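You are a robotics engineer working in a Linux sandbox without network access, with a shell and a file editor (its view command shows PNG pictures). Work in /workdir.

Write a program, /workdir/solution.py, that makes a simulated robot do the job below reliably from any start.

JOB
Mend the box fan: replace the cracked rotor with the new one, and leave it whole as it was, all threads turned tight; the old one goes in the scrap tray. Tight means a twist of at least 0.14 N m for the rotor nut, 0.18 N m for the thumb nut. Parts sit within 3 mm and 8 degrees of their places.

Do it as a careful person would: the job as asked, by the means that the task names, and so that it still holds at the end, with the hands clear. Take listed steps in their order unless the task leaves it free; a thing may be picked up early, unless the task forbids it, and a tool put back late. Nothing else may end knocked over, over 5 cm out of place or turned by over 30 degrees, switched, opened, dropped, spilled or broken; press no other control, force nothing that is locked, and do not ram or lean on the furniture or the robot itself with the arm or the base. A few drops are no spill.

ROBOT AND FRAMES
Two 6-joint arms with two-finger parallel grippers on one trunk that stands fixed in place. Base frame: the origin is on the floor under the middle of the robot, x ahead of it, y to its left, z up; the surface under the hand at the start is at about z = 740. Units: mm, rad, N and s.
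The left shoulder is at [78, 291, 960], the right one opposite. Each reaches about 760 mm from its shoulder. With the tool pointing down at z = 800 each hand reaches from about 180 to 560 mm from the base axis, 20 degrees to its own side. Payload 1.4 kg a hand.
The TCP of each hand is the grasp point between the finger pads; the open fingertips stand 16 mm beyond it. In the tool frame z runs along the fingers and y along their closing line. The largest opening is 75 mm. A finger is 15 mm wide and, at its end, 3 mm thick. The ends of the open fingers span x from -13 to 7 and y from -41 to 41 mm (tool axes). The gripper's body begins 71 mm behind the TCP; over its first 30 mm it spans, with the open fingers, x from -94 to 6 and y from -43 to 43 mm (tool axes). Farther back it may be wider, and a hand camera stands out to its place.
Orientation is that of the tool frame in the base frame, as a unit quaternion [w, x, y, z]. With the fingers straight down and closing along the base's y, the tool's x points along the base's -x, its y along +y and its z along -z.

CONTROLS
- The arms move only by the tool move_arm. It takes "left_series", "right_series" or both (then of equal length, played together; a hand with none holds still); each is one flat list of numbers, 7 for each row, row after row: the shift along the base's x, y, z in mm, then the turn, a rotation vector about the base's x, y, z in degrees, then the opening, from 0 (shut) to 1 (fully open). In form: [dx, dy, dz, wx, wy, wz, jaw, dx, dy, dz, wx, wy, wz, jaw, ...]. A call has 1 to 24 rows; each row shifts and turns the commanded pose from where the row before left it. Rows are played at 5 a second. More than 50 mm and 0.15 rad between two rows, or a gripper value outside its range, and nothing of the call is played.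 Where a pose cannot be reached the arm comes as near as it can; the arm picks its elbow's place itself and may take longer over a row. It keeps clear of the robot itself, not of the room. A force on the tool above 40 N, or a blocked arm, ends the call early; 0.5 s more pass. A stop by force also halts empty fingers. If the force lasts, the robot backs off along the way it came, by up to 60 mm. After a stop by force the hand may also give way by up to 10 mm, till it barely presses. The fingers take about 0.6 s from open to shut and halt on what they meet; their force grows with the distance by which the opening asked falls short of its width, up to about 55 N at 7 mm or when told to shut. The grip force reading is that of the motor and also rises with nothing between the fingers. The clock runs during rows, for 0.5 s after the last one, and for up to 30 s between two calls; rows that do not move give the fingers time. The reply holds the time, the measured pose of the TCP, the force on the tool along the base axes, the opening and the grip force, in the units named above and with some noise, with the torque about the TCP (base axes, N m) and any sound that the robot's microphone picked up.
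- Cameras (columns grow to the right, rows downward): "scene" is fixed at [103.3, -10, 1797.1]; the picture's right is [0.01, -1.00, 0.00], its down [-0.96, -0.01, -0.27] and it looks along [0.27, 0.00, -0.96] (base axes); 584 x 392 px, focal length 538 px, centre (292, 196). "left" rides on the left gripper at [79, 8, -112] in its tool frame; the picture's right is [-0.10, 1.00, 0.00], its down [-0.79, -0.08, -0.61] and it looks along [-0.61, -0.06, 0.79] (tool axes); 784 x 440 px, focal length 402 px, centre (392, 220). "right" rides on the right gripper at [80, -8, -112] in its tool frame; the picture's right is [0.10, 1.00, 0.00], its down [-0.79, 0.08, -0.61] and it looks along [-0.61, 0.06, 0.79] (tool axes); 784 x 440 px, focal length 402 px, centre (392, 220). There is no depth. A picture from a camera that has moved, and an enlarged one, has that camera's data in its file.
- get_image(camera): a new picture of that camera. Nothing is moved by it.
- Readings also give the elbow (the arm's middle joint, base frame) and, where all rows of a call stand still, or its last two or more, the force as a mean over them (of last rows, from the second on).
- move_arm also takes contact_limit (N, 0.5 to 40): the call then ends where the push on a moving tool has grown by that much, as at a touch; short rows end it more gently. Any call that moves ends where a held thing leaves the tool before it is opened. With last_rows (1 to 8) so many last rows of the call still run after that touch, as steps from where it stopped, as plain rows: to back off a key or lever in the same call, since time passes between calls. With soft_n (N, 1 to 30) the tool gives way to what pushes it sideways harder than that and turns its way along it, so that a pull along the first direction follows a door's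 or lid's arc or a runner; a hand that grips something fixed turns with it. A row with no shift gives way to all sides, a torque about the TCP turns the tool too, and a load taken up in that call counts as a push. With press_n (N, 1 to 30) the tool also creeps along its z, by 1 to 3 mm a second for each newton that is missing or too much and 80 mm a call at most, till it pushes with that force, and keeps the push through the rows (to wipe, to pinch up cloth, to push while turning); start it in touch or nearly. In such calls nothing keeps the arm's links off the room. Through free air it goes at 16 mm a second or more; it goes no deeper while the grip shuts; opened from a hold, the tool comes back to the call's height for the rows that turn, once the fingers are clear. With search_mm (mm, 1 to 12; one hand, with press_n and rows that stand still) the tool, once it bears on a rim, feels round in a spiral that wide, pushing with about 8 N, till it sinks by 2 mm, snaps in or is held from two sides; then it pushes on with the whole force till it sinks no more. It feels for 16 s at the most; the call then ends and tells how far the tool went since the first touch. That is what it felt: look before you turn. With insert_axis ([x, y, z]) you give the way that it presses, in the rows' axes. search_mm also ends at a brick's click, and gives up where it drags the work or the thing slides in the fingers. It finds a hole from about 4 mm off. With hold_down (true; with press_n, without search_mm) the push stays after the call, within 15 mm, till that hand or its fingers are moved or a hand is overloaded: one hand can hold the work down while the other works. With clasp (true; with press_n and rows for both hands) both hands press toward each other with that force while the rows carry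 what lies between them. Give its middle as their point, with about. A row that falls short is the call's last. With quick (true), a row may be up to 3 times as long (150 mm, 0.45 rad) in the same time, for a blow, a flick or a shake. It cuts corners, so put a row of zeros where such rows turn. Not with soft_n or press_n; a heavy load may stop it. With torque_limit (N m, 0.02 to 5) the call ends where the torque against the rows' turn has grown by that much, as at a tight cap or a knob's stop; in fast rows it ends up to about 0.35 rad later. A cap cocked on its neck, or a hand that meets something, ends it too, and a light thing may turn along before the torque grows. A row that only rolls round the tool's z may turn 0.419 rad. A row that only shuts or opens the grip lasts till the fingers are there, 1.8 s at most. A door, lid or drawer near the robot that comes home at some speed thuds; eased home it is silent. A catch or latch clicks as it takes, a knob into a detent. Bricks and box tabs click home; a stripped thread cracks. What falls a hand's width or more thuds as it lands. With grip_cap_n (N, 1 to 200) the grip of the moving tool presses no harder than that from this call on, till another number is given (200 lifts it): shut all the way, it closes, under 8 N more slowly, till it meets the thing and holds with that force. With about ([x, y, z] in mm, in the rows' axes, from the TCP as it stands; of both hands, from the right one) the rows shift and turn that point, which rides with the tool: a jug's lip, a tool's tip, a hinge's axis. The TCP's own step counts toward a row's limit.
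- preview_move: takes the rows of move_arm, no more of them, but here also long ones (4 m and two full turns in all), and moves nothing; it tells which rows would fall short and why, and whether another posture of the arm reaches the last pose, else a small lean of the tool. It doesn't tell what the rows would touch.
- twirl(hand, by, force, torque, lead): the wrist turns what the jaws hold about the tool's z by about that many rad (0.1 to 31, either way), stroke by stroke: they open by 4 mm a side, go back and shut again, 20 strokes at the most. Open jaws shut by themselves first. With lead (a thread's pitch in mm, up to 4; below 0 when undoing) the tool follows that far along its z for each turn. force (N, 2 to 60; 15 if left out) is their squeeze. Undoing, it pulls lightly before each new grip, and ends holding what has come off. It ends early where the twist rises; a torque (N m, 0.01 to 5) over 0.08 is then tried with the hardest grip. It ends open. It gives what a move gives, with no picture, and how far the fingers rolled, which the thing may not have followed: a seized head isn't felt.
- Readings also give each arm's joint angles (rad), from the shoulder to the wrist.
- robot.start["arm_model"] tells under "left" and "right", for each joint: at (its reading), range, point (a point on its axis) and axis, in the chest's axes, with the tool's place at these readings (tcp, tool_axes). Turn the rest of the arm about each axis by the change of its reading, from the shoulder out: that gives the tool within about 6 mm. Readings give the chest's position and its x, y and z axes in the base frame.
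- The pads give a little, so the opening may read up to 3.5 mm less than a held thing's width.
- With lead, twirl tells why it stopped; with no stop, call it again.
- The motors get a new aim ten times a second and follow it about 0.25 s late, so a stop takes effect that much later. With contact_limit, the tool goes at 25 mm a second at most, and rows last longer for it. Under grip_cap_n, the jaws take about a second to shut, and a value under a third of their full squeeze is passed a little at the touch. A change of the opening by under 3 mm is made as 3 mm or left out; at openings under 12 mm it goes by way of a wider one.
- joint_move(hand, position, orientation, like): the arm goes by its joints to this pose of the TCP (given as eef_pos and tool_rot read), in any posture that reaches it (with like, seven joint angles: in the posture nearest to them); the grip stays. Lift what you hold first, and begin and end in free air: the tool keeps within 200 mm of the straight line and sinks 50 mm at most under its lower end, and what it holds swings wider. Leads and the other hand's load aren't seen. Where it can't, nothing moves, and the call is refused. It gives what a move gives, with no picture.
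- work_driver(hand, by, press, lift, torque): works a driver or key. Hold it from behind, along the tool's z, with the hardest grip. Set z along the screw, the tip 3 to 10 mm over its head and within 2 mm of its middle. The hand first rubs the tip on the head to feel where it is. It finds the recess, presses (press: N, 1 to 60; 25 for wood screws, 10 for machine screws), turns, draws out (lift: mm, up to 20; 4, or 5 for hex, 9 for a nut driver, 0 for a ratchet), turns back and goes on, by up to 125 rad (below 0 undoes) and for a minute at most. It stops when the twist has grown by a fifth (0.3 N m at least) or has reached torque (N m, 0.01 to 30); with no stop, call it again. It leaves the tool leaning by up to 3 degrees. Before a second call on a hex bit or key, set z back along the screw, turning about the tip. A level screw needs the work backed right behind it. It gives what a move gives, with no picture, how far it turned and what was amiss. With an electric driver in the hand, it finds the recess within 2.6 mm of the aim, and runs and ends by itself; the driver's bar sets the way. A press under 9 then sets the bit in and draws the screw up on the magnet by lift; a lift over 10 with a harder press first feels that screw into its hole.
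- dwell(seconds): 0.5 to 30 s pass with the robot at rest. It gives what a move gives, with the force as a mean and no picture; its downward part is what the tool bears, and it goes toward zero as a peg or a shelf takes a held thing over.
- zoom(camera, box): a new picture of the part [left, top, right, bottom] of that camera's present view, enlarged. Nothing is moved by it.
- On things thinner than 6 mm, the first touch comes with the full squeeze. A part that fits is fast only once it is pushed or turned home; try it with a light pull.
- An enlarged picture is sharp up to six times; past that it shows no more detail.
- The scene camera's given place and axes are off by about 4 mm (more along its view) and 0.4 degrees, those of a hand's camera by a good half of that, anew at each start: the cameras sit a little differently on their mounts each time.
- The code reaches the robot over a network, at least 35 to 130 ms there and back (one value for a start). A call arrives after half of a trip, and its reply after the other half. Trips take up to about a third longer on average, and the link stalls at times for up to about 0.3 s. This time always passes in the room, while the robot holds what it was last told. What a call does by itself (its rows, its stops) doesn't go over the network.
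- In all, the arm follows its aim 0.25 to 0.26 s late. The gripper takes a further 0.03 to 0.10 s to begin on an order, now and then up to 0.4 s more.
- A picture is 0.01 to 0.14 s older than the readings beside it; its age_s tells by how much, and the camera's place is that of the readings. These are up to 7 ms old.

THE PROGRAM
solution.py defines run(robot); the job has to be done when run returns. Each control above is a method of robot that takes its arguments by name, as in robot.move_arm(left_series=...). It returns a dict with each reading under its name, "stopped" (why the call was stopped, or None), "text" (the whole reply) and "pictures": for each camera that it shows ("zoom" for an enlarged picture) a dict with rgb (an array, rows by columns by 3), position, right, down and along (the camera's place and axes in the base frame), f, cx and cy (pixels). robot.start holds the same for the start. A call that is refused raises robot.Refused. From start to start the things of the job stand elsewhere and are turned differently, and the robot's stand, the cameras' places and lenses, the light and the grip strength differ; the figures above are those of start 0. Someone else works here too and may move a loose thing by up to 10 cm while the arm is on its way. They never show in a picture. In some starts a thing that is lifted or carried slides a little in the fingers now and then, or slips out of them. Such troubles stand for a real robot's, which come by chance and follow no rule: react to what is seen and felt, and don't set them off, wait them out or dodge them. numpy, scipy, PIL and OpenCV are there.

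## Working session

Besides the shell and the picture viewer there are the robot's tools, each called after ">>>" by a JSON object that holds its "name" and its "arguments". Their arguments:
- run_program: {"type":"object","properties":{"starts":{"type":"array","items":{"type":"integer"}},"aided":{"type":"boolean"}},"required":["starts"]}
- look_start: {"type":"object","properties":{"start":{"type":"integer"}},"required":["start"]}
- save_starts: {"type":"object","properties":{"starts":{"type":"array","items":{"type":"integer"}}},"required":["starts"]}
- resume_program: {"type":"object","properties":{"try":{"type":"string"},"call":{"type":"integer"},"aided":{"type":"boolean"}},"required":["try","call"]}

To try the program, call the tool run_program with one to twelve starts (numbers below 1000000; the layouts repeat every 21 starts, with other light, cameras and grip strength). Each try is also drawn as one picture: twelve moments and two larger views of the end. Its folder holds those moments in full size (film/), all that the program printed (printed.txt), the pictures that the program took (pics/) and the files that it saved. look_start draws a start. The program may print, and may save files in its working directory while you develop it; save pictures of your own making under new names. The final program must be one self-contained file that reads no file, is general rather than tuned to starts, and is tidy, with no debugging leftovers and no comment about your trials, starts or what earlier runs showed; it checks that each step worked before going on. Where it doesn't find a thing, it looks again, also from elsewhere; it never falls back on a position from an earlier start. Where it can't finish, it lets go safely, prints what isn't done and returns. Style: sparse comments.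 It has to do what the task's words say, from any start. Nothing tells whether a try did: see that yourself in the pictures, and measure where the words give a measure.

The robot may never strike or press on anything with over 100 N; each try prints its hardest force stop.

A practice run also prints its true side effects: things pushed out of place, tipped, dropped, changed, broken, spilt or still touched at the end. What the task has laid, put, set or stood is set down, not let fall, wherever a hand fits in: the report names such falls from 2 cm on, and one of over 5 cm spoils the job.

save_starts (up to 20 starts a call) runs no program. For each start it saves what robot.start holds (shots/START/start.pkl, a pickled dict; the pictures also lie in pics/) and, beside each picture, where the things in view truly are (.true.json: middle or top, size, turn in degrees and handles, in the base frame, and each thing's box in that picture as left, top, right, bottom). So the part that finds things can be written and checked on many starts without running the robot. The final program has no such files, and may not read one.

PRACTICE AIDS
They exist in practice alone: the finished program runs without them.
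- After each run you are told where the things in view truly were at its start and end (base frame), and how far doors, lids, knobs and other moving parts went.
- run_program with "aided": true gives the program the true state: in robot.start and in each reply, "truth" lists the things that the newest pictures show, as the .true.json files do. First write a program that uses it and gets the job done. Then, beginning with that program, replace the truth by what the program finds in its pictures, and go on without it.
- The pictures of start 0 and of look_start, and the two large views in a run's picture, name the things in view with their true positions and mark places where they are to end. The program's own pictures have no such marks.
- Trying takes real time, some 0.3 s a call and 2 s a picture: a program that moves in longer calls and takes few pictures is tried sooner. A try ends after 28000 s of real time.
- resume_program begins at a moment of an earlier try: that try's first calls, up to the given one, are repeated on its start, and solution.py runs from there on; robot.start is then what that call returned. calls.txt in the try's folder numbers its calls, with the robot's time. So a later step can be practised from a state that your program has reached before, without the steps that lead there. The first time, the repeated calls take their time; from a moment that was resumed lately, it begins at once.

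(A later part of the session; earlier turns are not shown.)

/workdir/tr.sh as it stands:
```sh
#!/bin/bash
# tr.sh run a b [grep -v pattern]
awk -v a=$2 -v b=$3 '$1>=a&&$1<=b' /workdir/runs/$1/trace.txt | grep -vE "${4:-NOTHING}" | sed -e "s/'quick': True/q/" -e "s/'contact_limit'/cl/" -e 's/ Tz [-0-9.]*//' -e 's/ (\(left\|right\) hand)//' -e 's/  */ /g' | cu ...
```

```bash
cd /workdir && W=260 ./tr.sh 034_start133 762 812 'look ' | cut -c1-260; echo;  W=200 ./tr.sh 034_start127 325 500 'look |mv |follow|locate' | cut -c1-200
```

```text
 762 1188.2 inspect True 35/35 hold [-0.1 -0. 0.8] [-0.3 -0. ] third thumb nut at [ -55.4 -154.2 24.1] yaw -8.9 tilt 0.3 | est-true [-0.5 -1.3 1.1] yaw -86.0 tilt 0
 763 1189.4 mv r 2 [-2. -1.4 82.4 -0.1 0.1 -0. ] jaw 20 F [-0.8 1.1 -2.7] gap 24.0 35.4 
 764 1190.6 mv r 3 [-0.7 94.7 0.6 -0.2 0.2 12. ] jaw 20 {'quick': False} F [-2.2 -1. -2. ] gap 24.0 35.5 
 764 1190.6 ## INJECT drop over third thumb nut [-57. -56.8 121.3]
 765 1192.0 mv r 3 [0. 0. 0. 0. 0. 0.] jaw 30 F [ 1.7 1.6 -0.1] gap 30.1 0.1 
 766 1193.2 mv r 2 [0. 0. 0. 0. 0. 0.] jaw 20 F [-2. -0.9 -0.9] gap 19.8 0.0 
 766 1193.2 !! TROUBLE the third thumb nut slipped out of the fingers
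 766 1193.2 >> recover
 767 1193.9 mv l 1 [0. 0. 0. 0. 0. 0.] jaw 35 F [-0.4 0.5 -0.2] gap 35.2 0.1 
 768 1195.1 mv l 2 [ 0.6 0.7 -0.4 0.1 -0.2 -0. ] jaw 45 F [ 0.3 0.6 -0.5] gap 45.1 0.1 
 769 1196.0 mv r 1 [0. 0. 0. 0. 0. 0.] jaw 20 F [-1.3 -0.5 -0.5] gap 19.8 0.1 
 770 1197.1 mv r 2 [ 0.2 0.5 -1.3 -0.2 0.3 -0. ] jaw 30 F [-3. -1.7 0. ] gap 30.1 0.2 
 770 1197.1 >> put_on third thumb nut
 770 1197.1 >> search third thumb nut
 771 1198.0 mv l 1 [-1.3 -1. 1.3 -0.1 0.2 -0.2] jaw 45 {q} F [ 2.4 0.3 -0.1] gap 45.1 0.0 
 772 1198.8 mv r 1 [-0.3 -0.6 1.6 0.3 -0.4 0.1] jaw 30 {q} F [-3.7 -3.1 -0.6] gap 30.1 0.0 
 774 1199.9 reseated True 54/67 57/67 57/67 third thumb nut at [-57. -57. 69.] yaw 2.8 tilt 0.0 | est-true [ 1. -0. 0.] yaw -75.0 tilt 0
 774 1199.9 >> loosen third thumb nut
 775 1202.7 mv r 2 [ 0.8 0.4 2.2 0.4 -0.3 -0.1] jaw 35 {q} F [-2.1 -0.8 -1.8] gap 34.9 0.1 
 778 1204.8 mv r 1 [ 0.4 -0.4 -18.7 -0. 0. -0.1] jaw 35 {q} F [0. 0.7 1.5] gap 34.9 0.0 
 779 1206.4 mv r 5 [ 4.7 -2.3 0.8 3. 0.6 105.6] jaw 35 {q} F [-5.7 -4.3 -0.1] gap 34.9 0.0 
 782 1210.5 mv r 10 [ -3.1 6.2 -0.4 -7.1 -1.3 -211.6] jaw 35 {q} F [-6. -4.8 0.2] gap 34.9 0.1 
 785 1212.5 mv r 1 [-0.7 0.6 -1.3 -0. -0.1 0.3] jaw 35 F [ 1.7 -0.3 0.4] gap 34.9 0.0 
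 786 1214.1 mv r 5 [ 0.2 0.1 -20.1 0. -0. 0. ] jaw 35 {cl: 14.0} F [-0.2 -0.1 1.5] gap 34.9 0.0 
 788 1215.2 gauge 6.25 count 6.00 50/70 true (array([-58., -57., 79.]), -75.0, 0)
 789 1218.8 mv r 23 [ 0.3 -0.3 0.1 -0. -0. -0.1] jaw 35 {q} F [-2.2 -2.2 -0.4] gap 18.2 0.1 ['stopped in row 7: the held thing left the tool; the commanded pose is now the measured one']
 789 1218.8 !! TROUBLE stopped in row 7: the held thing left the tool; the commanded pose is now the measured one
 789 1218.8 >> recover
 790 1219.6 mv l 1 [0. 0. 0. 0. 0. 0.] jaw 45 F [-0.1 -0.4 -0.9] gap 45.1 0.1 
 791 1220.8 mv l 2 [ 0. -0.2 0. 0.1 -0.1 -0. ] jaw 55 F [0.4 0.1 0.3] gap 55.0 0.1 
 792 1221.6 mv r 1 [0. 0. 0. 0. 0. 0.] jaw 20 F [-1.6 -1.7 0.2] gap 18.2 0.0 
 793 1222.7 mv r 2 [-1.5 -1.1 -0.5 -0.2 0.3 0. ] jaw 28 F [ 1.8 1.2 -0.1] gap 28.2 0.1 
 794 1223.5 mv r 1 [-1.7 -0.9 35.7 -0.2 0.2 0.1] jaw 28 F [-3.1 -1.5 -1.4] gap 28.2 0.0 
 794 1223.5 >> put_on third thumb nut
 794 1223.5 >> tighten third thumb nut
 795 1225.5 mv l 1 [-0.2 0.2 0.2 -0.1 0.2 -0.1] jaw 55 {q} F [ 0. 0.5 -1. ] gap 55.0 0.1 
 796 1226.6 mv r 2 [-14.9 -9.3 0.8 -2.4 3.3 5.4] jaw 35 {q} F [-1.7 -1.5 -2.3] gap 35.2 0.1 
 799 1228.8 mv r 1 [ 1.4 2.3 -17.6 0.5 -0.3 0.5] jaw 35 {q} F [-5.5 -3.5 -0.1] gap 35.2 0.1 
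 800 1230.4 mv r 5 [ 2.8 3.9 0.6 -3.5 -0.6 -106.2] jaw 35 {q} F [-4.1 -2.8 0.5] gap 35.2 0.0 
 803 1234.3 mv r 10 [ 1.8 -6.8 -0.1 7.4 1.3 211.6] jaw 35 {q} F [-5.5 -2.9 -0.4] gap 35.2 0.0 
 806 1236.4 mv r 1 [ 1.5 -0.1 0.2 0.1 0.1 0.1] jaw 35 F [-6. -2.1 -0.7] gap 35.2 0.1 
 807 1238.0 mv r 5 [ 0.2 0.2 -20.1 0. -0. 0. ] jaw 35 {cl: 14.0} F [-2.4 -1.3 0.6] gap 35.2 0.0 
 808 1239.0 mv r 1 [ 0.7 0.4 -0.2 0.1 0. 0.1] jaw 35 F [-4.2 -4.1 0.5] gap 35.2 0.1 
 809 1239.8 mv r 1 [ 0.8 0.1 -0.1 -0. -0.1 -0.3] jaw 35 F [-2.7 -1.3 -0.1] gap 35.2 0.0 
 811 1240.9 gauge 6.27 count 6.00 60/70 true (array([-57., -57., 79.]), -73.0, 0)
 812 1246.8 mv r 23 [-0.4 0.7 -0.5 0. 0. 0.1] jaw 35 {q} F [ 4. 3.4 -0.5] gap 34.9 0.1 

 334 603.3 >> draw_off right
 340 608.8 inspect True 170/354 141/378 230/352 hold [ 0.4 -0. 0.4] [ 0.8 -0.1] guard at [-2. -0.8 77.1] yaw -0.0 tilt 0.8 | est-true [0.1 0.3 1.1] yaw -89.0 tilt 1
 340 608.8 >> park right
 367 645.4 !! TROUBLE there is no room for the guard
 367 645.4 >> recover
 370 649.7 >> take_off guard
 370 649.7 >> park right
 396 682.7 !! TROUBLE there is no room for the guard
 396 682.7 >> recover
 399 687.3 >> take_off guard
 399 687.3 >> park right
 425 721.6 !! TROUBLE there is no room for the guard
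 425 721.6 >> recover
 428 726.2 >> take_off guard
 428 726.2 >> park right
 454 760.8 !! TROUBLE there is no room for the guard
 454 760.8 >> recover
 457 765.1 >> take_off guard
 457 765.1 >> park right
 460 768.9 inspect True 131/355 111/378 261/351 hold [ 0.2 -0. 0.4] [0.8 0.3] guard at [ 195.2 -478.5 49.7] yaw -50.7 tilt 0.9 | est-true [-3.7 -1.5 -1.3] yaw -140.0 tilt 1
 460 768.9 >> set_down right [ 630. -385. 740.] -8.5
 463 772.4 inspect True 188/354 121/375 259/351 hold [ 0.3 -0. 0.5] [0. 0.3] guard at [ 199.8 -478.2 12.4] yaw -50.6 tilt 0.3 | est-true [-5.1 -0.1 -2.6] yaw -140.0 tilt 0
 470 782.3 let go guard [ 200.5 -479.4 -4.2]
 470 782.3 ==== step 6 take_off rotor nut real 993
 470 782.3 >> take_off rotor nut
 470 782.3 >> loosen rotor nut
 486 804.6 gauge 0.02 count 0.00 59/75 true (array([ 0., 0., 52.]), -89.0, 0)
 491 824.5 gauge 1.59 count 1.77 57/75 true (array([ 0., 0., 53.]), -177.0, 0)
 496 844.5 gauge 3.48 count 3.53 56/73 true (array([ 0., 0., 55.]), 95.0, 0)
```

```bash
cd /workdir && ls && cat build.sh && wc -l src/*.py && cat src/a_core.py src/b_models.py
```

```text
ba.py
blade.py
build.sh
dev.py
dims.py
ed.py
exp1.py
fanfit.py
fing.pkl
fing.py
hooks.py
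kin.py
mont.py
old
pics
reach.py
replay.py
repstat.py
runs
shots
solution.py
src
start0
t1.py
t10.py
t11.py
t12.py
t13.py
t14.py
t15.py
t16.py
t17.py
t18.py
t19.py
t2.py
t20.py
t21.py
t22.py
t23.py
t24.py
t25.py
t26.py
t3.py
t4.py
t5.py
t6.py
t7.py
t8.py
t9.py
tight.py
tr.sh
view
#!/bin/bash
# build.sh clean | build.sh dev ["extra python"]
cd /workdir
cat src/a_core.py src/b_models.py src/c_arm.py src/d_scene.py src/e_job.py > solution.py
if [ "$1" != clean ]; then cat hooks.py >> solution.py; echo "$2" >> solution.py; fi
python -c "import solution" && wc -l solution.py
  404 src/a_core.py
  240 src/b_models.py
  318 src/c_arm.py
  308 src/d_scene.py
  452 src/e_job.py
 1722 total
"""Swap the cracked rotor of a box fan, guided by the two hand cameras.

Lengths are in mm; yaw and pitch of a tool are in degrees.
"""
import copy
import functools
import itertools
import re

import cv2
import numpy as np
from scipy.spatial.transform import Rotation

UP = np.array([0.0, 0.0, 1.0])
TABLE = 740.0
TABLE_COLOUR = np.array([67.0, 100.0, 132.0])
GLARE_HUE = np.array([1.0, 1.2, 1.16])  # what is overexposed passes for both green and pale
CELL = 2.5
GRID = np.stack(np.meshgrid(np.arange(120, 760, CELL), np.arange(-700, 700, CELL), [0], indexing="ij"), -1)[:, :, 0]


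class Trouble(Exception):
    """A step did not work out."""


# ---------------------------------------------------------------- geometry

def rot(vector):
    return Rotation.from_rotvec(vector).as_matrix()


def rotvec(matrix):
    return Rotation.from_matrix(matrix).as_rotvec()


def spin(degrees):
    return rot(UP * np.radians(degrees))


def unit(vector):
    return vector / (np.linalg.norm(vector, axis=-1, keepdims=True) + 1e-12)


def heading(vector):
    return np.degrees(np.arctan2(vector[1], vector[0]))


def wrap(angle, period=360):
    return (angle + period / 2) % period - period / 2


def apart(a, b):
    """Distance as seen from above."""
    return np.linalg.norm((np.asarray(a) - b)[..., :2], axis=-1)


def at_height(point, z):
    return np.array([point[0], point[1], z])


def ring(radius, z, count, start=0.0, end=360.0):
    a = np.radians(start + (np.arange(count) + 0.5) / count * (end - start))
    return np.stack([radius * np.cos(a), radius * np.sin(a), np.full(count, float(z))], 1)


class Pose:
    def __init__(self, t=(0, 0, 0), R=np.eye(3)):
        self.t, self.R = np.array(t, float), R

    def __call__(self, points):
        return np.asarray(points, float) @ self.R.T + self.t

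    def __matmul__(self, other):
        return Pose(self(other.t), self.R @ other.R)

    def __add__(self, shift):
        return Pose(self.t + shift, self.R)

    def inverse(self):
        return Pose(-self.R.T @ self.t, self.R.T)

    def nudged(self, step, pivot):
        """Shifted by step[:3] and turned by step[3:] about the pivot."""
        turn = rot(step[3:6])
        return Pose(turn @ (self.t - pivot) + pivot + step[:3], turn @ self.R)

    def step_to(self, other, pivot):
        change = other @ self.inverse()
        return np.concatenate([change(pivot) - pivot, rotvec(change.R)])

    @property
    def yaw(self):
        return heading(self.R[:, 0])

    @property
    def angle(self):
        return np.degrees(np.linalg.norm(rotvec(self.R)))

    @property
    def tilt(self):
        return np.degrees(np.arccos(np.clip(self.R[2, 2], -1, 1)))


def standing(point, yaw=0.0):
    return Pose(point, spin(yaw))


def spread(shift, turn, axes=np.eye(3)):
    """Covariance of a pose from its likely errors (mm, degrees) along the given axes."""
    both = np.kron(np.eye(2), axes)
    return both @ np.diag(np.concatenate([shift, np.radians(turn)]) ** 2) @ both.T


# ---------------------------------------------------------------- pictures

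def above(value, level, width):
    return 1 / (1 + np.exp(np.clip((level - value) / width, -30, 30)))


def tones(rgb):
    """Brightness, and the log ratios of green to red and of green to blue."""
    log = np.log(np.maximum(rgb, 0) + 3.0)
    return rgb.mean(-1), log[..., 1] - log[..., 0], log[..., 1] - log[..., 2]


def colour(bright=(None, None), to_red=(None, None), to_blue=(None, None)):
    def test(rgb):
        score = 1.0
        for value, (low, high), width in zip(tones(rgb), (bright, to_red, to_blue), (7, 0.028, 0.025)):
            if low is not None:
                score = score * above(value, low, width)
            if high is not None:
                score = score * above(-value, -high, width)
        return score * np.ones(rgb.shape[:-1])
    return test


@functools.lru_cache(None)
def other(test):
    return lambda rgb: 1 - test(rgb)


def either(first, second):
    return lambda rgb: np.maximum(first(rgb), second(rgb))


def between(inner, outer=None):
    """Test for an edge from one colour to another, or to anything else."""
    outer = outer or other(inner)
    return lambda inside, outside: inner(inside) * outer(outside)


ANY = colour()
BLUE = colour(to_red=(0.17, None), to_blue=(None, -0.15))
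TABLE_TOP = colour(to_red=(0.17, 0.8), to_blue=(None, -0.15))
GREEN = colour((45, None), (0.14, None), (-0.04, None))
DARK = colour((None, 102), (-0.12, 0.2), (-0.17, None))
PALE = colour((80, None), (-0.12, 0.22), (-0.17, 0.17))
BROWN = colour((35, None), (-0.3, 0.08), (0.22, None))
ORANGE = either(colour((25, None), (-1.0, -0.3), (0.25, None)), colour((60, None), (-1.0, 0.2), (0.52, None)))
RED = colour((25, None), (None, -0.5), (None, 0.22))
WARM = colour((15, None), (None, -0.05), (-0.02, None))
COOL = colour(to_red=(0.08, None))


def dark_rim(inside, outside):
    bright = inside.mean(-1)
    return np.maximum(DARK(inside), above(-bright, -26, 3)) * np.maximum(
        (BLUE(outside) + RED(outside)) * above(bright, 26, 3), above(outside.mean(-1) - 1.2 * bright, 4, 2))


def orange_rim(inside, outside):
    return np.maximum(ORANGE(inside) * (1 - ORANGE(outside)), WARM(inside) * COOL(outside))


class View:
    """A picture, colour-balanced on the table top, with the pose of its camera."""

    def __init__(self, picture, camera, gain=None):
        rgb = picture["rgb"].astype(np.float32)
        small = cv2.blur(rgb, (5, 5))[::4, ::4]
        bright, to_red, to_blue = tones(small)
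        table = small[(to_blue < -0.14) & (to_red > 0.12) & (bright > 40)]
        if len(table) > 300:
            gain = TABLE_COLOUR / np.median(table, 0)
        self.gain = np.ones(3) if gain is None else gain
        glare = above(np.minimum(rgb[..., 1], rgb[..., 2] + 8), 238, 4)[..., None]
        rgb = rgb * self.gain
        self.rgb = (rgb + glare * np.maximum(0, rgb[..., :1] * GLARE_HUE - rgb)).astype(np.float32)
        self.camera, self.focal = camera, picture["f"]
        self.centre = np.array([picture["cx"], picture["cy"]]) - 0.5
        self.clear = np.zeros(rgb.shape[:2], np.float32)
        self.clear[4:-4, 4:-4] = 1

    def project(self, points):
        local = (np.asarray(points, float) - self.camera.t) @ self.camera.R
        return local[..., :2] / np.maximum(local[..., 2:], 1) * self.focal + self.centre

    def ray(self, pixels):
        flat = (np.asarray(pixels, float) - self.centre) / self.focal
        return unit(np.concatenate([flat, np.ones_like(flat[..., :1])], -1)) @ self.camera.R.T

    def on_plane(self, pixels, z):
        ray = self.ray(pixels)
        return self.camera.t + ray * (z - self.camera.t[2]) / np.minimum(ray[..., 2:], -0.02)

    def sample(self, image, pixels):
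        grid = pixels.reshape(len(pixels), -1, 2).astype(np.float32)
        values = cv2.remap(image, grid[..., 0], grid[..., 1], cv2.INTER_LINEAR)
        return values.reshape(pixels.shape[:-1] + image.shape[2:])

    def outline(self, points):
        return cv2.convexHull(np.clip(self.project(points), -5000, 5000).astype(np.int32))

    def without(self, solids):
        view = copy.copy(self)
        view.clear = self.clear.copy()
        for solid in solids:
            if ((solid - self.camera.t) @ self.camera.R[:, 2]).max() > 20:
                cv2.fillConvexPoly(view.clear, self.outline(solid), 0)
        return view

    def chart(self, test, z):
        """How well each place of the table's grid, raised to z, matches a colour, and whether it is in view."""
        pixels = self.project(GRID + UP * z)
        seen = (self.sample(self.clear, pixels) > 0.99) & (apart(GRID, self.camera.t) < 2.5 * (self.camera.t[2] - z))
        return (test(self.sample(cv2.blur(self.rgb, (3, 3)), pixels)) * seen).astype(np.float32), seen

    def spots(self, test, z, inner, outer, count=5, least=0.25):
        """Places where a disc of one colour lies within a band of table or tray, best first."""
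        match, seen = self.chart(test, z)
        clutter = np.maximum(match, seen - self.chart(BLUE, z)[0] - self.chart(RED, z)[0])
        reach = int(outer[1] / CELL) + 1
        radius = CELL * np.hypot(*np.mgrid[-reach:reach + 1, -reach:reach + 1])

        def mean(values, kernel, least_seen):
            kernel = (kernel / kernel.sum()).astype(np.float32)
            share = cv2.filter2D(seen.astype(np.float32), -1, kernel)
            return cv2.filter2D(values, -1, kernel) / np.maximum(share, least_seen)

        score = mean(match, radius <= inner, 0.7) - mean(clutter, (radius >= outer[0]) & (radius <= outer[1]), 0.3)
        places = []
        while len(places) < count and score.max() > least:
            places.append(GRID[np.unravel_index(score.argmax(), score.shape)] + UP * z)
            score[apart(GRID, places[-1]) < outer[0]] = 0
        return places


# ---------------------------------------------------------------- fitting models to pictures

class Edges:
    """Points on a model's edges: place, tangent, outward side, and a test of the colours across."""

    def __init__(self):
        self.rows = np.zeros((0, 11))
        self.tests = []

    point = property(lambda self: self.rows[:, 0:3])
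    along = property(lambda self: self.rows[:, 3:6])
    out = property(lambda self: self.rows[:, 6:9])
    kind = property(lambda self: self.rows[:, 9])
    loose = property(lambda self: self.rows[:, 10:])

    def add(self, points, along, out, test, loose=False):
        if test not in self.tests:
            self.tests.append(test)
        rows = np.zeros((len(points), 11))
        rows[:, 0:3], rows[:, 3:6], rows[:, 6:9] = points, along, out
        rows[:, 9:] = self.tests.index(test), loose
        self.rows = np.vstack([self.rows, rows])

    def line(self, a, b, out, test, count, margin=0.04, loose=False):
        share = np.linspace(margin, 1 - margin, count)[:, None]
        self.add(a + share * (b - a), unit(b - a), out, test, loose)

    def circle(self, centre, radius, test, count, start=0.0, end=360.0, side=1):
        out = ring(1, 0, count, start, end)
        self.add(centre + radius * out, np.cross(UP, out), side * out, test)

    def silhouette(self, solid, eye, test, spacing=1.5):
        corners = solid[cv2.convexHull(flatten(solid, solid, eye), returnPoints=False)[:, 0]]
        closed = np.vstack([corners, corners[:1]])
        steps = np.diff(closed, axis=0)
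        length = np.concatenate([[0], np.cumsum(np.linalg.norm(steps, axis=1))])
        marks = np.arange(spacing / 2, length[-1], spacing)
        points = np.stack([np.interp(marks, length, axis) for axis in closed.T], 1)
        self.add(points, unit(steps[np.searchsorted(length, marks) - 1]), unit(points - solid.mean(0)), test)

    def keep(self, chosen):
        self.rows = self.rows[chosen]
        return self


def flatten(points, solid, eye):
    """Points as seen from the eye, in mm on a plane through the solid."""
    towards = solid.mean(0) - eye
    across = unit(np.cross(towards, [0.3, 0.9, 0.1]))
    rays = points - eye
    rays = rays * (towards @ towards / np.maximum(rays @ towards, 1))[:, None]
    return (rays @ np.stack([across, np.cross(unit(towards), across)], 1)).astype(np.float32)


def covered(points, solid, eye, margin=0.0):
    """Which points lie within a convex solid's outline, seen from the eye."""
    hull = cv2.convexHull(flatten(solid, solid, eye))
    depths = [cv2.pointPolygonTest(hull, (float(u), float(v)), True) for u, v in flatten(points, solid, eye)]
    return np.array(depths) > -margin


def find_edges(view, edges, pose, reach):
    """For each model point, the best edge pixel within reach, its normal and its strength."""
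    pixels = view.project(pose(edges.point))
    tangent = unit(view.project(pose(edges.point + 0.1 * edges.along)) - pixels)
    normal = tangent[:, ::-1] * [1, -1]
    normal *= np.sign(((view.project(pose(edges.point + 0.1 * edges.out)) - pixels) * normal).sum(1))[:, None]
    offsets = np.arange(-reach - 4, reach + 5)
    probes = pixels[:, None] + offsets[None, :, None] * normal[:, None]
    profile = sum(view.sample(view.rgb, probes + k * tangent[:, None]) for k in (-1.5, -0.5, 0.5, 1.5)) / 4

    def at(shift):
        return profile[:, 4 + shift:len(offsets) - 4 + shift]

    inside, outside = (at(-2) + at(-3)) / 2, (at(2) + at(3)) / 2
    slope = [((at(k + 1) - at(k - 1)) * unit(outside - inside)).sum(-1) for k in (-1, 0, 1)]
    score = np.minimum(slope[1], np.linalg.norm(outside - inside, axis=-1))
    score = np.minimum(score, 60 + 0.1 * score) * ((slope[1] >= slope[0]) & (slope[1] > slope[2]))
    score *= np.sqrt(130 / np.clip((inside + outside).mean(-1), 40, 130))
    for kind, test in enumerate(edges.tests):
        chosen = edges.kind == kind
        score[chosen] *= test(inside[chosen], outside[chosen])
    score *= view.sample(view.clear, probes[:, 4:-4]) > 0.99
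    best = np.argmax(score * np.exp(-0.5 * (offsets[4:-4] / (0.8 * reach + 0.5)) ** 2), 1)
    rows = np.arange(len(pixels))
    before, peak, after = (s[rows, best] for s in slope)
    fraction = np.clip(0.5 * (before - after) / np.minimum(before - 2 * peak + after, -1e-6), -0.6, 0.6)
    return pixels + (offsets[4 + best] + fraction)[:, None] * normal, normal, score[rows, best]


class Fit:
    """The pose of an edge model that best agrees with a view and with what was expected."""

    LOOSE = np.array([0.8, 0.8, 0.01])

    def __init__(self, view, model, expected, cov, pivot, start=None, reaches=(8, 5, 3, 2, 2)):
        weight = np.diag(np.concatenate([np.zeros(6), self.LOOSE ** -2]))
        weight[:6, :6] = np.linalg.inv(cov)
        state = np.concatenate([expected.step_to(start or expected, pivot), np.zeros(3)])
        probes = np.diag([1e-2] * 3 + [1e-4] * 3 + [1e-2, 1e-2, 1e-4])
        for reach in reaches:
            pose = expected.nudged(state, pivot)
            edges = model(pose.inverse()(view.camera.t))
            edges.keep(view.sample(view.clear, view.project(pose(edges.point))) > 0.99)
            self.visible = len(edges.rows)
            if self.visible < 8:
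                self.pose, self.cov, self.good, self.share = pose, cov, 0, 0.0
                return
            goal, normal, strength = find_edges(view, edges, pose, reach + 2 * int(edges.loose.any()))

            def misses(s):
                shift = np.append(s[6:8], 0) + s[8] * np.cross(UP, edges.point)
                pixels = view.project(expected.nudged(s, pivot)(edges.point + edges.loose * shift))
                return ((pixels - goal) * normal).sum(1)

            for rounds in range(4):
                miss = misses(state)
                slopes = np.stack([(misses(state + p) - miss) / p.sum() for p in probes], 1)
                trust = (strength > 7) / (1 + (miss / max(0.6, reach / (2 + rounds))) ** 2) ** 2
                trust /= (1.5 * max(1, reach / 2)) ** 2
                information = slopes.T @ (slopes * trust[:, None]) + weight
                state = state - np.linalg.solve(information, slopes.T @ (trust * miss) + weight @ state)
        self.pose = expected.nudged(state, pivot)
        self.cov = np.linalg.inv(information)[:6, :6]
        self.good = int(((strength > 7) & (np.abs(misses(state)) < 1)).sum())
        self.share = self.good / self.visible


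def best(fits):
    return max(fits, key=lambda fit: fit.good)


def align(view, patches, poses, span, step=4, slide=False):
    """Of the poses, each swung about the camera or slid along the table by up to span pixels, the best in colour."""
    half = int(span / step)
    size = 2 * half + 1
    small = cv2.resize(view.rgb, None, fx=2 / step, fy=2 / step, interpolation=cv2.INTER_AREA)
    maps, best_score, best = {}, -np.inf, None
    for pose in poses:
        scores = np.zeros((size, size))
        for points, test in patches(pose.inverse()(view.camera.t)):
            if test not in maps:
                match = cv2.resize(test(small) - 0.45, None, fx=0.5, fy=0.5, interpolation=cv2.INTER_AREA)
                maps[test] = np.pad(match * cv2.resize(view.clear, match.shape[::-1]), size)
            image = maps[test]
            for u, v in np.round((view.project(pose(points)) + 0.5) / step - 0.5).astype(int) + size - half:
                if 0 <= u <= image.shape[1] - size and 0 <= v <= image.shape[0] - size:
                    scores += image[v:v + size, u:u + size]
        if scores.max() > best_score:
            best_score, best = scores.max(), (pose, np.unravel_index(scores.argmax(), scores.shape))
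    pose, (row, column) = best
    pixel = view.project(pose.t) + (np.array([column, row]) - half) * step
    if slide:
        return Pose(view.on_plane(pixel, pose.t[2]), pose.R)
    swing = np.cross(unit(pose.t - view.camera.t), view.ray(pixel))
    return pose.nudged(np.concatenate([np.zeros(3), swing]), view.camera.t)


# ---------------------------------------------------------------- the fingers, as the hand camera sees them

CAMERA_MOUNT = Pose([79.27, 7.79, -110.96], Rotation.from_matrix(
    [[-0.0973, -0.7871, -0.6092], [0.9953, -0.077, -0.0596], [0, -0.6121, 0.7908]]).as_matrix())
FINGER_CORNERS = np.array([
    [5.75, -2.55, 16.14], [5.88, -7.33, -11.34], [6.29, -25.74, -56.36], [4.26, -0.3, 17.07],
    [-7.8, 0.57, 13.35], [-55.31, -2.45, -40.03], [5.45, 2.75, 16.74], [6.13, 7.38, -11.88],
    [5.71, 23.47, -49.1], [3.53, 25.14, -62.87], [3.45, 0.46, 18.37], [-9.55, -0.33, 11.5],
    [-45.08, 1.85, -28.63], [7.83, -31.02, -64.37], [7.67, -11.47, -64.25]])
FINGER_LINES = [
    (0, 1, (0, -1, 0), 12), (1, 2, (0, -1, 0), 25), (3, 4, (0, 1, 0), 5), (4, 5, (0, 1, 0), 25),
    (6, 7, (0, 1, 0), 12), (7, 8, (0, 1, 0), 20), (8, 9, (0, 1, 0), 10), (10, 11, (0, -1, 0), 5),
    (11, 12, (0, -1, 0), 25), (13, 14, (0, 0, 1), 12), (0, 3, (1, 0, 1), 2), (6, 10, (1, 0, 1), 2)]


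def finger_corners(gap, mirror):
    corners = FINGER_CORNERS.copy()
    corners[:6, 1] -= gap / 2
    corners[6:, 1] += gap / 2
    return corners * [1, mirror, 1]


def finger_edges(gap, mirror):
    edges, corners, rim = Edges(), finger_corners(gap, mirror), between(DARK)
    for a, b, out, count in FINGER_LINES:
        edges.line(corners[a], corners[b], np.multiply(out, [1, mirror, 1]), rim, count, 0.15 if count > 2 else 0.35)
    return edges


def mask_fingers(view, mount, gap, mirror):
    tool = view.camera @ mount.inverse()
    pixels = view.project(tool(finger_corners(gap, mirror)))
    for chain in ([2, 1, 0, 3, 4, 5], [9, 8, 7, 6, 10, 11, 12]):
        side = pixels[chain]
        shape = np.vstack([side, [side[-1, 0], 9000], [side[0, 0], 9000]]).astype(np.int32)
        cv2.fillPoly(view.clear, [shape], 0)
        cv2.polylines(view.clear, [shape], True, 0, 7)
    cv2.fillConvexPoly(view.clear, view.outline(tool(block((6, 6), (-200, 200), (-100, -62)))), 0)


# ---------------------------------------------------------------- the fan (origin on the table, under the shaft)

def block(xs, ys, zs):
    return np.array(list(itertools.product(xs, ys, zs)), float)


def lathe(*rings):
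    return np.vstack([ring(radius, z, 36) for radius, z in rings])


PLATE = np.array([80.1, 94.8, 7.0])
CASE_HALF, CASE_CORNER, CASE_TOP, CASE_HOLE = 70.0, 11.4, 60.4, 61.7
CORNERS = np.array([[1, 1, 0], [-1, 1, 0], [-1, -1, 0], [1, -1, 0]], float)
STUDS = 57 * CORNERS
SIDES = np.array([[1, 0, 0], [0, 1, 0], [-1, 0, 0], [0, -1, 0]], float)
CASE_SOLID = np.vstack([lathe((CASE_CORNER, 8), (CASE_CORNER, CASE_TOP)) + c * (CASE_HALF - CASE_CORNER)
                        for c in CORNERS])
FAN_BOX = block((-72, 72), (-72, 72), (0, 84))
FAN_SOLID = np.vstack([block((-84, 84), (-99, 99), (0, 28)), FAN_BOX])


def fan_edges(eye, hole):
    edges, straight = Edges(), CASE_HALF - CASE_CORNER
    on_green, off_green, off_plate = between(GREEN, GREEN), between(GREEN), between(PALE)
    for out in SIDES:
        along = np.cross(UP, out)
        middle, half = out * PLATE + UP * PLATE, along * PLATE
        edges.line(middle - half, middle + half, out, off_plate, 24, loose=True)
    edges.keep(~covered(edges.point, CASE_SOLID, eye, 2))
    for out in SIDES:
        middle, half = out * CASE_HALF + UP * CASE_TOP, np.cross(UP, out) * straight
        edges.line(middle - half, middle + half, out, on_green if eye @ out > CASE_HALF + 8 else off_green, 40, 0.01)
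    for k, corner in enumerate(CORNERS):
        centre = corner * straight + UP * CASE_TOP
        edges.circle(centre, CASE_CORNER, between(GREEN, ANY), 8, 90 * k, 90 * k + 90)
        slant = np.degrees(np.arccos(CASE_CORNER / max(apart(eye, centre), CASE_CORNER)))
        for angle in heading(eye - centre) + np.array([-slant, slant]):
            out = spin(angle)[:, 0]
            if (out * corner)[:2].min() > 0:
                edges.line(centre + CASE_CORNER * out - 40 * UP, centre + CASE_CORNER * out, out, off_green, 12)
    if hole:
        edges.circle(UP * CASE_TOP, CASE_HOLE, between(GREEN, ANY), 90, side=-1)
    return edges


def fan_patches(eye):
    """Points that should look green, pale and blue."""
    grid = block(np.arange(-66, 67, 6), np.arange(-66, 67, 6), (CASE_TOP,))
    green = [grid[(apart(grid, 0) > 66) & (np.min([apart(grid, stud) for stud in STUDS], 0) > 16)]]
    pale, blue = [], []
    run = np.linspace(-1, 1, 15)[:, None]
    for out in SIDES:
        along = np.cross(UP, out) * run
        if eye @ out > CASE_HALF + 5:
            green += [out * CASE_HALF + 55 * along + UP * z for z in (35, 52)]
        pale.append((out + along) * (PLATE - 4) + UP * PLATE)
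        blue += [(out + along) * (PLATE + margin) for margin in (6, 14)]
        if eye @ out < CASE_HALF:
            blue.append((out + 0.7 * along) * (CASE_HALF + 6) + UP * CASE_TOP)
    pale, blue = np.vstack(pale), np.vstack(blue)
    blue = blue[~covered(blue, CASE_SOLID, eye, 2) & ~covered(blue, block(*np.outer(PLATE, [-1, 1])), eye, 2)]
    return [(np.vstack(green), GREEN), (pale[~covered(pale, CASE_SOLID, eye, 2)], PALE), (blue, BLUE)]


# ---------------------------------------------------------------- loose parts (origin in the middle of the underside)

class Part:
    """A thing on the table or in the fan. The parts of the fan are gripped from above, across a round head.

    width: what the fingers read on the head; grip: its height; squeeze: how much less is asked of the fingers;
    mark: height, radius and surrounding band of the patch of colour by which it is found;
    period: the turn that makes it look the same; stem: how far it slides down its stud or shaft;
    slants: the tilts at which it can lie on its side.
    """

    period, travel, squeeze, margin, enough = 0, 0.0, 4.5, 15.0, 0.55

    def __init__(self, name, tint, seat=(0, 0, 0), mounted=True):
        self.name, self.tint = name, tint
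        self.rim = {DARK: dark_rim, ORANGE: orange_rim}.get(tint, between(tint))
        self.seat, self.mounted = np.array(seat, float), mounted
        self.pose, self.lost, self.toppled, self.rise = None, not mounted, False, 0.0

    @property
    def handle(self):
        point = self.pose(UP * self.grip)
        return at_height(point, self.lowest(self.pose) + 15) if self.toppled else point

    def lowest(self, pose):
        return pose(np.vstack(self.solids))[:, 2].min()

    def rests(self, place):
        """The ways in which it may lie at a place of the table."""
        yaws = (0 if self.pose is None else self.pose.yaw) + np.arange(-4, 4) / 8 * self.period
        return [standing(at_height(place, TABLE), yaw) for yaw in yaws]

    def edges(self, eye):
        edges = Edges()
        for solid in self.solids:
            first = len(edges.rows)
            edges.silhouette(solid, eye, self.rim, max(1.5, self.radius / 25))
            seen = np.ones(len(edges.rows), bool)
            for cover in self.solids:
                if cover is not solid:
                    seen[first:] &= ~covered(edges.point[first:], cover, eye, 0.3)
            edges.keep(seen)
        return edges

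    def patches(self, eye):
        rim = self.edges(eye)
        sideways = unit(np.cross(rim.along, rim.point - eye))
        sideways *= np.sign((sideways * rim.out).sum(1))[:, None] * np.resize(self.bands, len(sideways))[:, None]
        return [(rim.point - sideways, self.tint), (rim.point + sideways, other(self.tint))]


class Nut(Part):
    """Right-hand thread of 1 mm pitch; it rests on the thread's start at `travel` over its seat."""

    travel, stem, radius, margin, bands = 6.0, 6.0, 14.0, 28.0, (2,)

    def rests(self, place):
        turns = [(0, 0), (0, 180), *itertools.product(range(0, 360, 24), self.slants)]
        poses = [Pose(R=spin(yaw) @ rot([0, np.radians(tilt), 0])) for yaw, tilt in turns]
        return [pose + at_height(place - pose(UP * self.height / 2), TABLE - self.lowest(pose)) for pose in poses]


class ThumbNut(Nut):
    width, height, grip, twist, slants = 24.1, 20.0, 14.0, 0.18, (63, 90)
    mark = (14, 10, (27, 34))
    solids = [lathe((12, 8.5), (12.7, 9.3), (12.7, 18.9), (11.9, 19.7)), lathe((8, 0), (8, 9))]


class RotorNut(Nut):
    width, height, grip, twist, slants = 26.1, 15.0, 10.5, 0.14, (90,)
    mark = (8, 11, (25, 32))
    solids = [lathe((12.7, 0), (13.6, 0.8), (13.6, 14), (12.6, 15))]


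class Rotor(Part):
    width, height, grip, radius, stem, period = 34.3, 22.0, 21.8, 57.0, 34.0, 360 / 7
    mark, enough = (7, 46, (64, 76)), 0.45
    hub = lathe((18, 0), (18, 21), (17, 22))
    blade = np.array([spin(angle) @ [radius, 0, z] for radius, angle, z in [
        (18, 6.0, 10.3), (33, 13.0, 10.8), (47.9, 16.5, 10.8), (54.7, 12.9, 9.6), (57, 7.7, 8.1),
        (57, -8.3, 4.3), (55, -14.4, 2.7), (48.1, -22.1, 1.3), (33, -26.0, 1.4), (18, -31.5, 1.5)]])
    blades = np.einsum("kij,nj->kni", [spin(k * 360 / 7) for k in range(7)], blade)
    solids = [hub, *blades]

    def edges(self, eye):
        edges = Edges()
        for blade in self.blades:
            for a, b in zip(blade, blade[1:]):
                edges.line(a, b, unit((a + b) / 2 - blade.mean(0)), self.rim, int(apart(a, b) / 3.5) + 1, 0.2)
        edges.keep(~covered(edges.point, self.hub, eye, 1))
        edges.circle(UP * 22, 17, between(ANY, ANY), 24)
        return edges

    def patches(self, eye):
        inner = np.vstack([blade.mean(0) + 0.7 * (blade - blade.mean(0)) for blade in self.blades])
        gaps = np.vstack([ring(62, 6, 42), ring(50, 6, 7, -3, 357), ring(55, 6, 7, -1, 359)])
        return [(np.vstack([inner, ring(12, 22, 12)]), self.tint),
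                (gaps[~covered(gaps, self.hub, eye, 1)], other(self.tint))]


class Guard(Part):
    width, height, grip, radius, stem, period, squeeze = 28.2, 14.0, 13.0, 90.0, 15.0, 90.0, 6.0
    mark = (9, 11, (26, 34))
    knob = lathe((15, 0), (15, 12.3), (14, 13.3))
    eyelet = lathe((8.5, 0), (8.5, 3))
    wires = [block((radius - 0.9, radius + 0.9), (-radius / 11, radius / 11), (2, 3.5)) @ spin(angle)
             for radius in np.arange(20.9, 63, 6) for angle in range(0, 360, 10)]
    solids = [knob, *(eyelet + STUDS[:, None]), *wires]

    def edges(self, eye):
        edges, metal = Edges(), between(other(BLUE), ANY)
        wires = np.vstack([ring(radius, 2.75, 36) for radius in (62.9, 50.9, 38.9)])
        along = unit(np.cross(UP, wires))
        for side in (-1, 1):
            out = side * unit(np.cross(along, wires - eye))
            edges.add(wires + 0.62 * out, along, out, metal)
        for stud in STUDS:
            edges.circle(stud + 3 * UP, 8.5, metal, 28)
            edges.circle(stud + 3 * UP, 3.5, metal, 12, side=-1)
        edges.keep(~covered(edges.point, self.knob, eye, 1))
        edges.silhouette(self.knob, eye, self.rim)
        return edges

    def patches(self, eye):
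        flank = ring(15, 5, 8, heading(eye) - 60, heading(eye) + 60)
        return [(np.vstack([ring(12, 13, 16), ring(6, 13, 6), flank]), GREEN),
                (np.vstack([ring(6.2, 3, 12) + stud for stud in STUDS]), other(BLUE)),
                (np.vstack([ring(13, 1.5, 12) + stud for stud in STUDS]), BLUE)]


class Tray(Part):
    height, half, radius, floor, period = 35.0, 85.0, 115.0, 4.0, 90.0
    mark, bands = (20, 75, (125, 140)), (2.5, 6, 2.5, 15)
    solids = [np.vstack([lathe((6, 0), (7, 35)) + 78 * corner for corner in CORNERS])]
```

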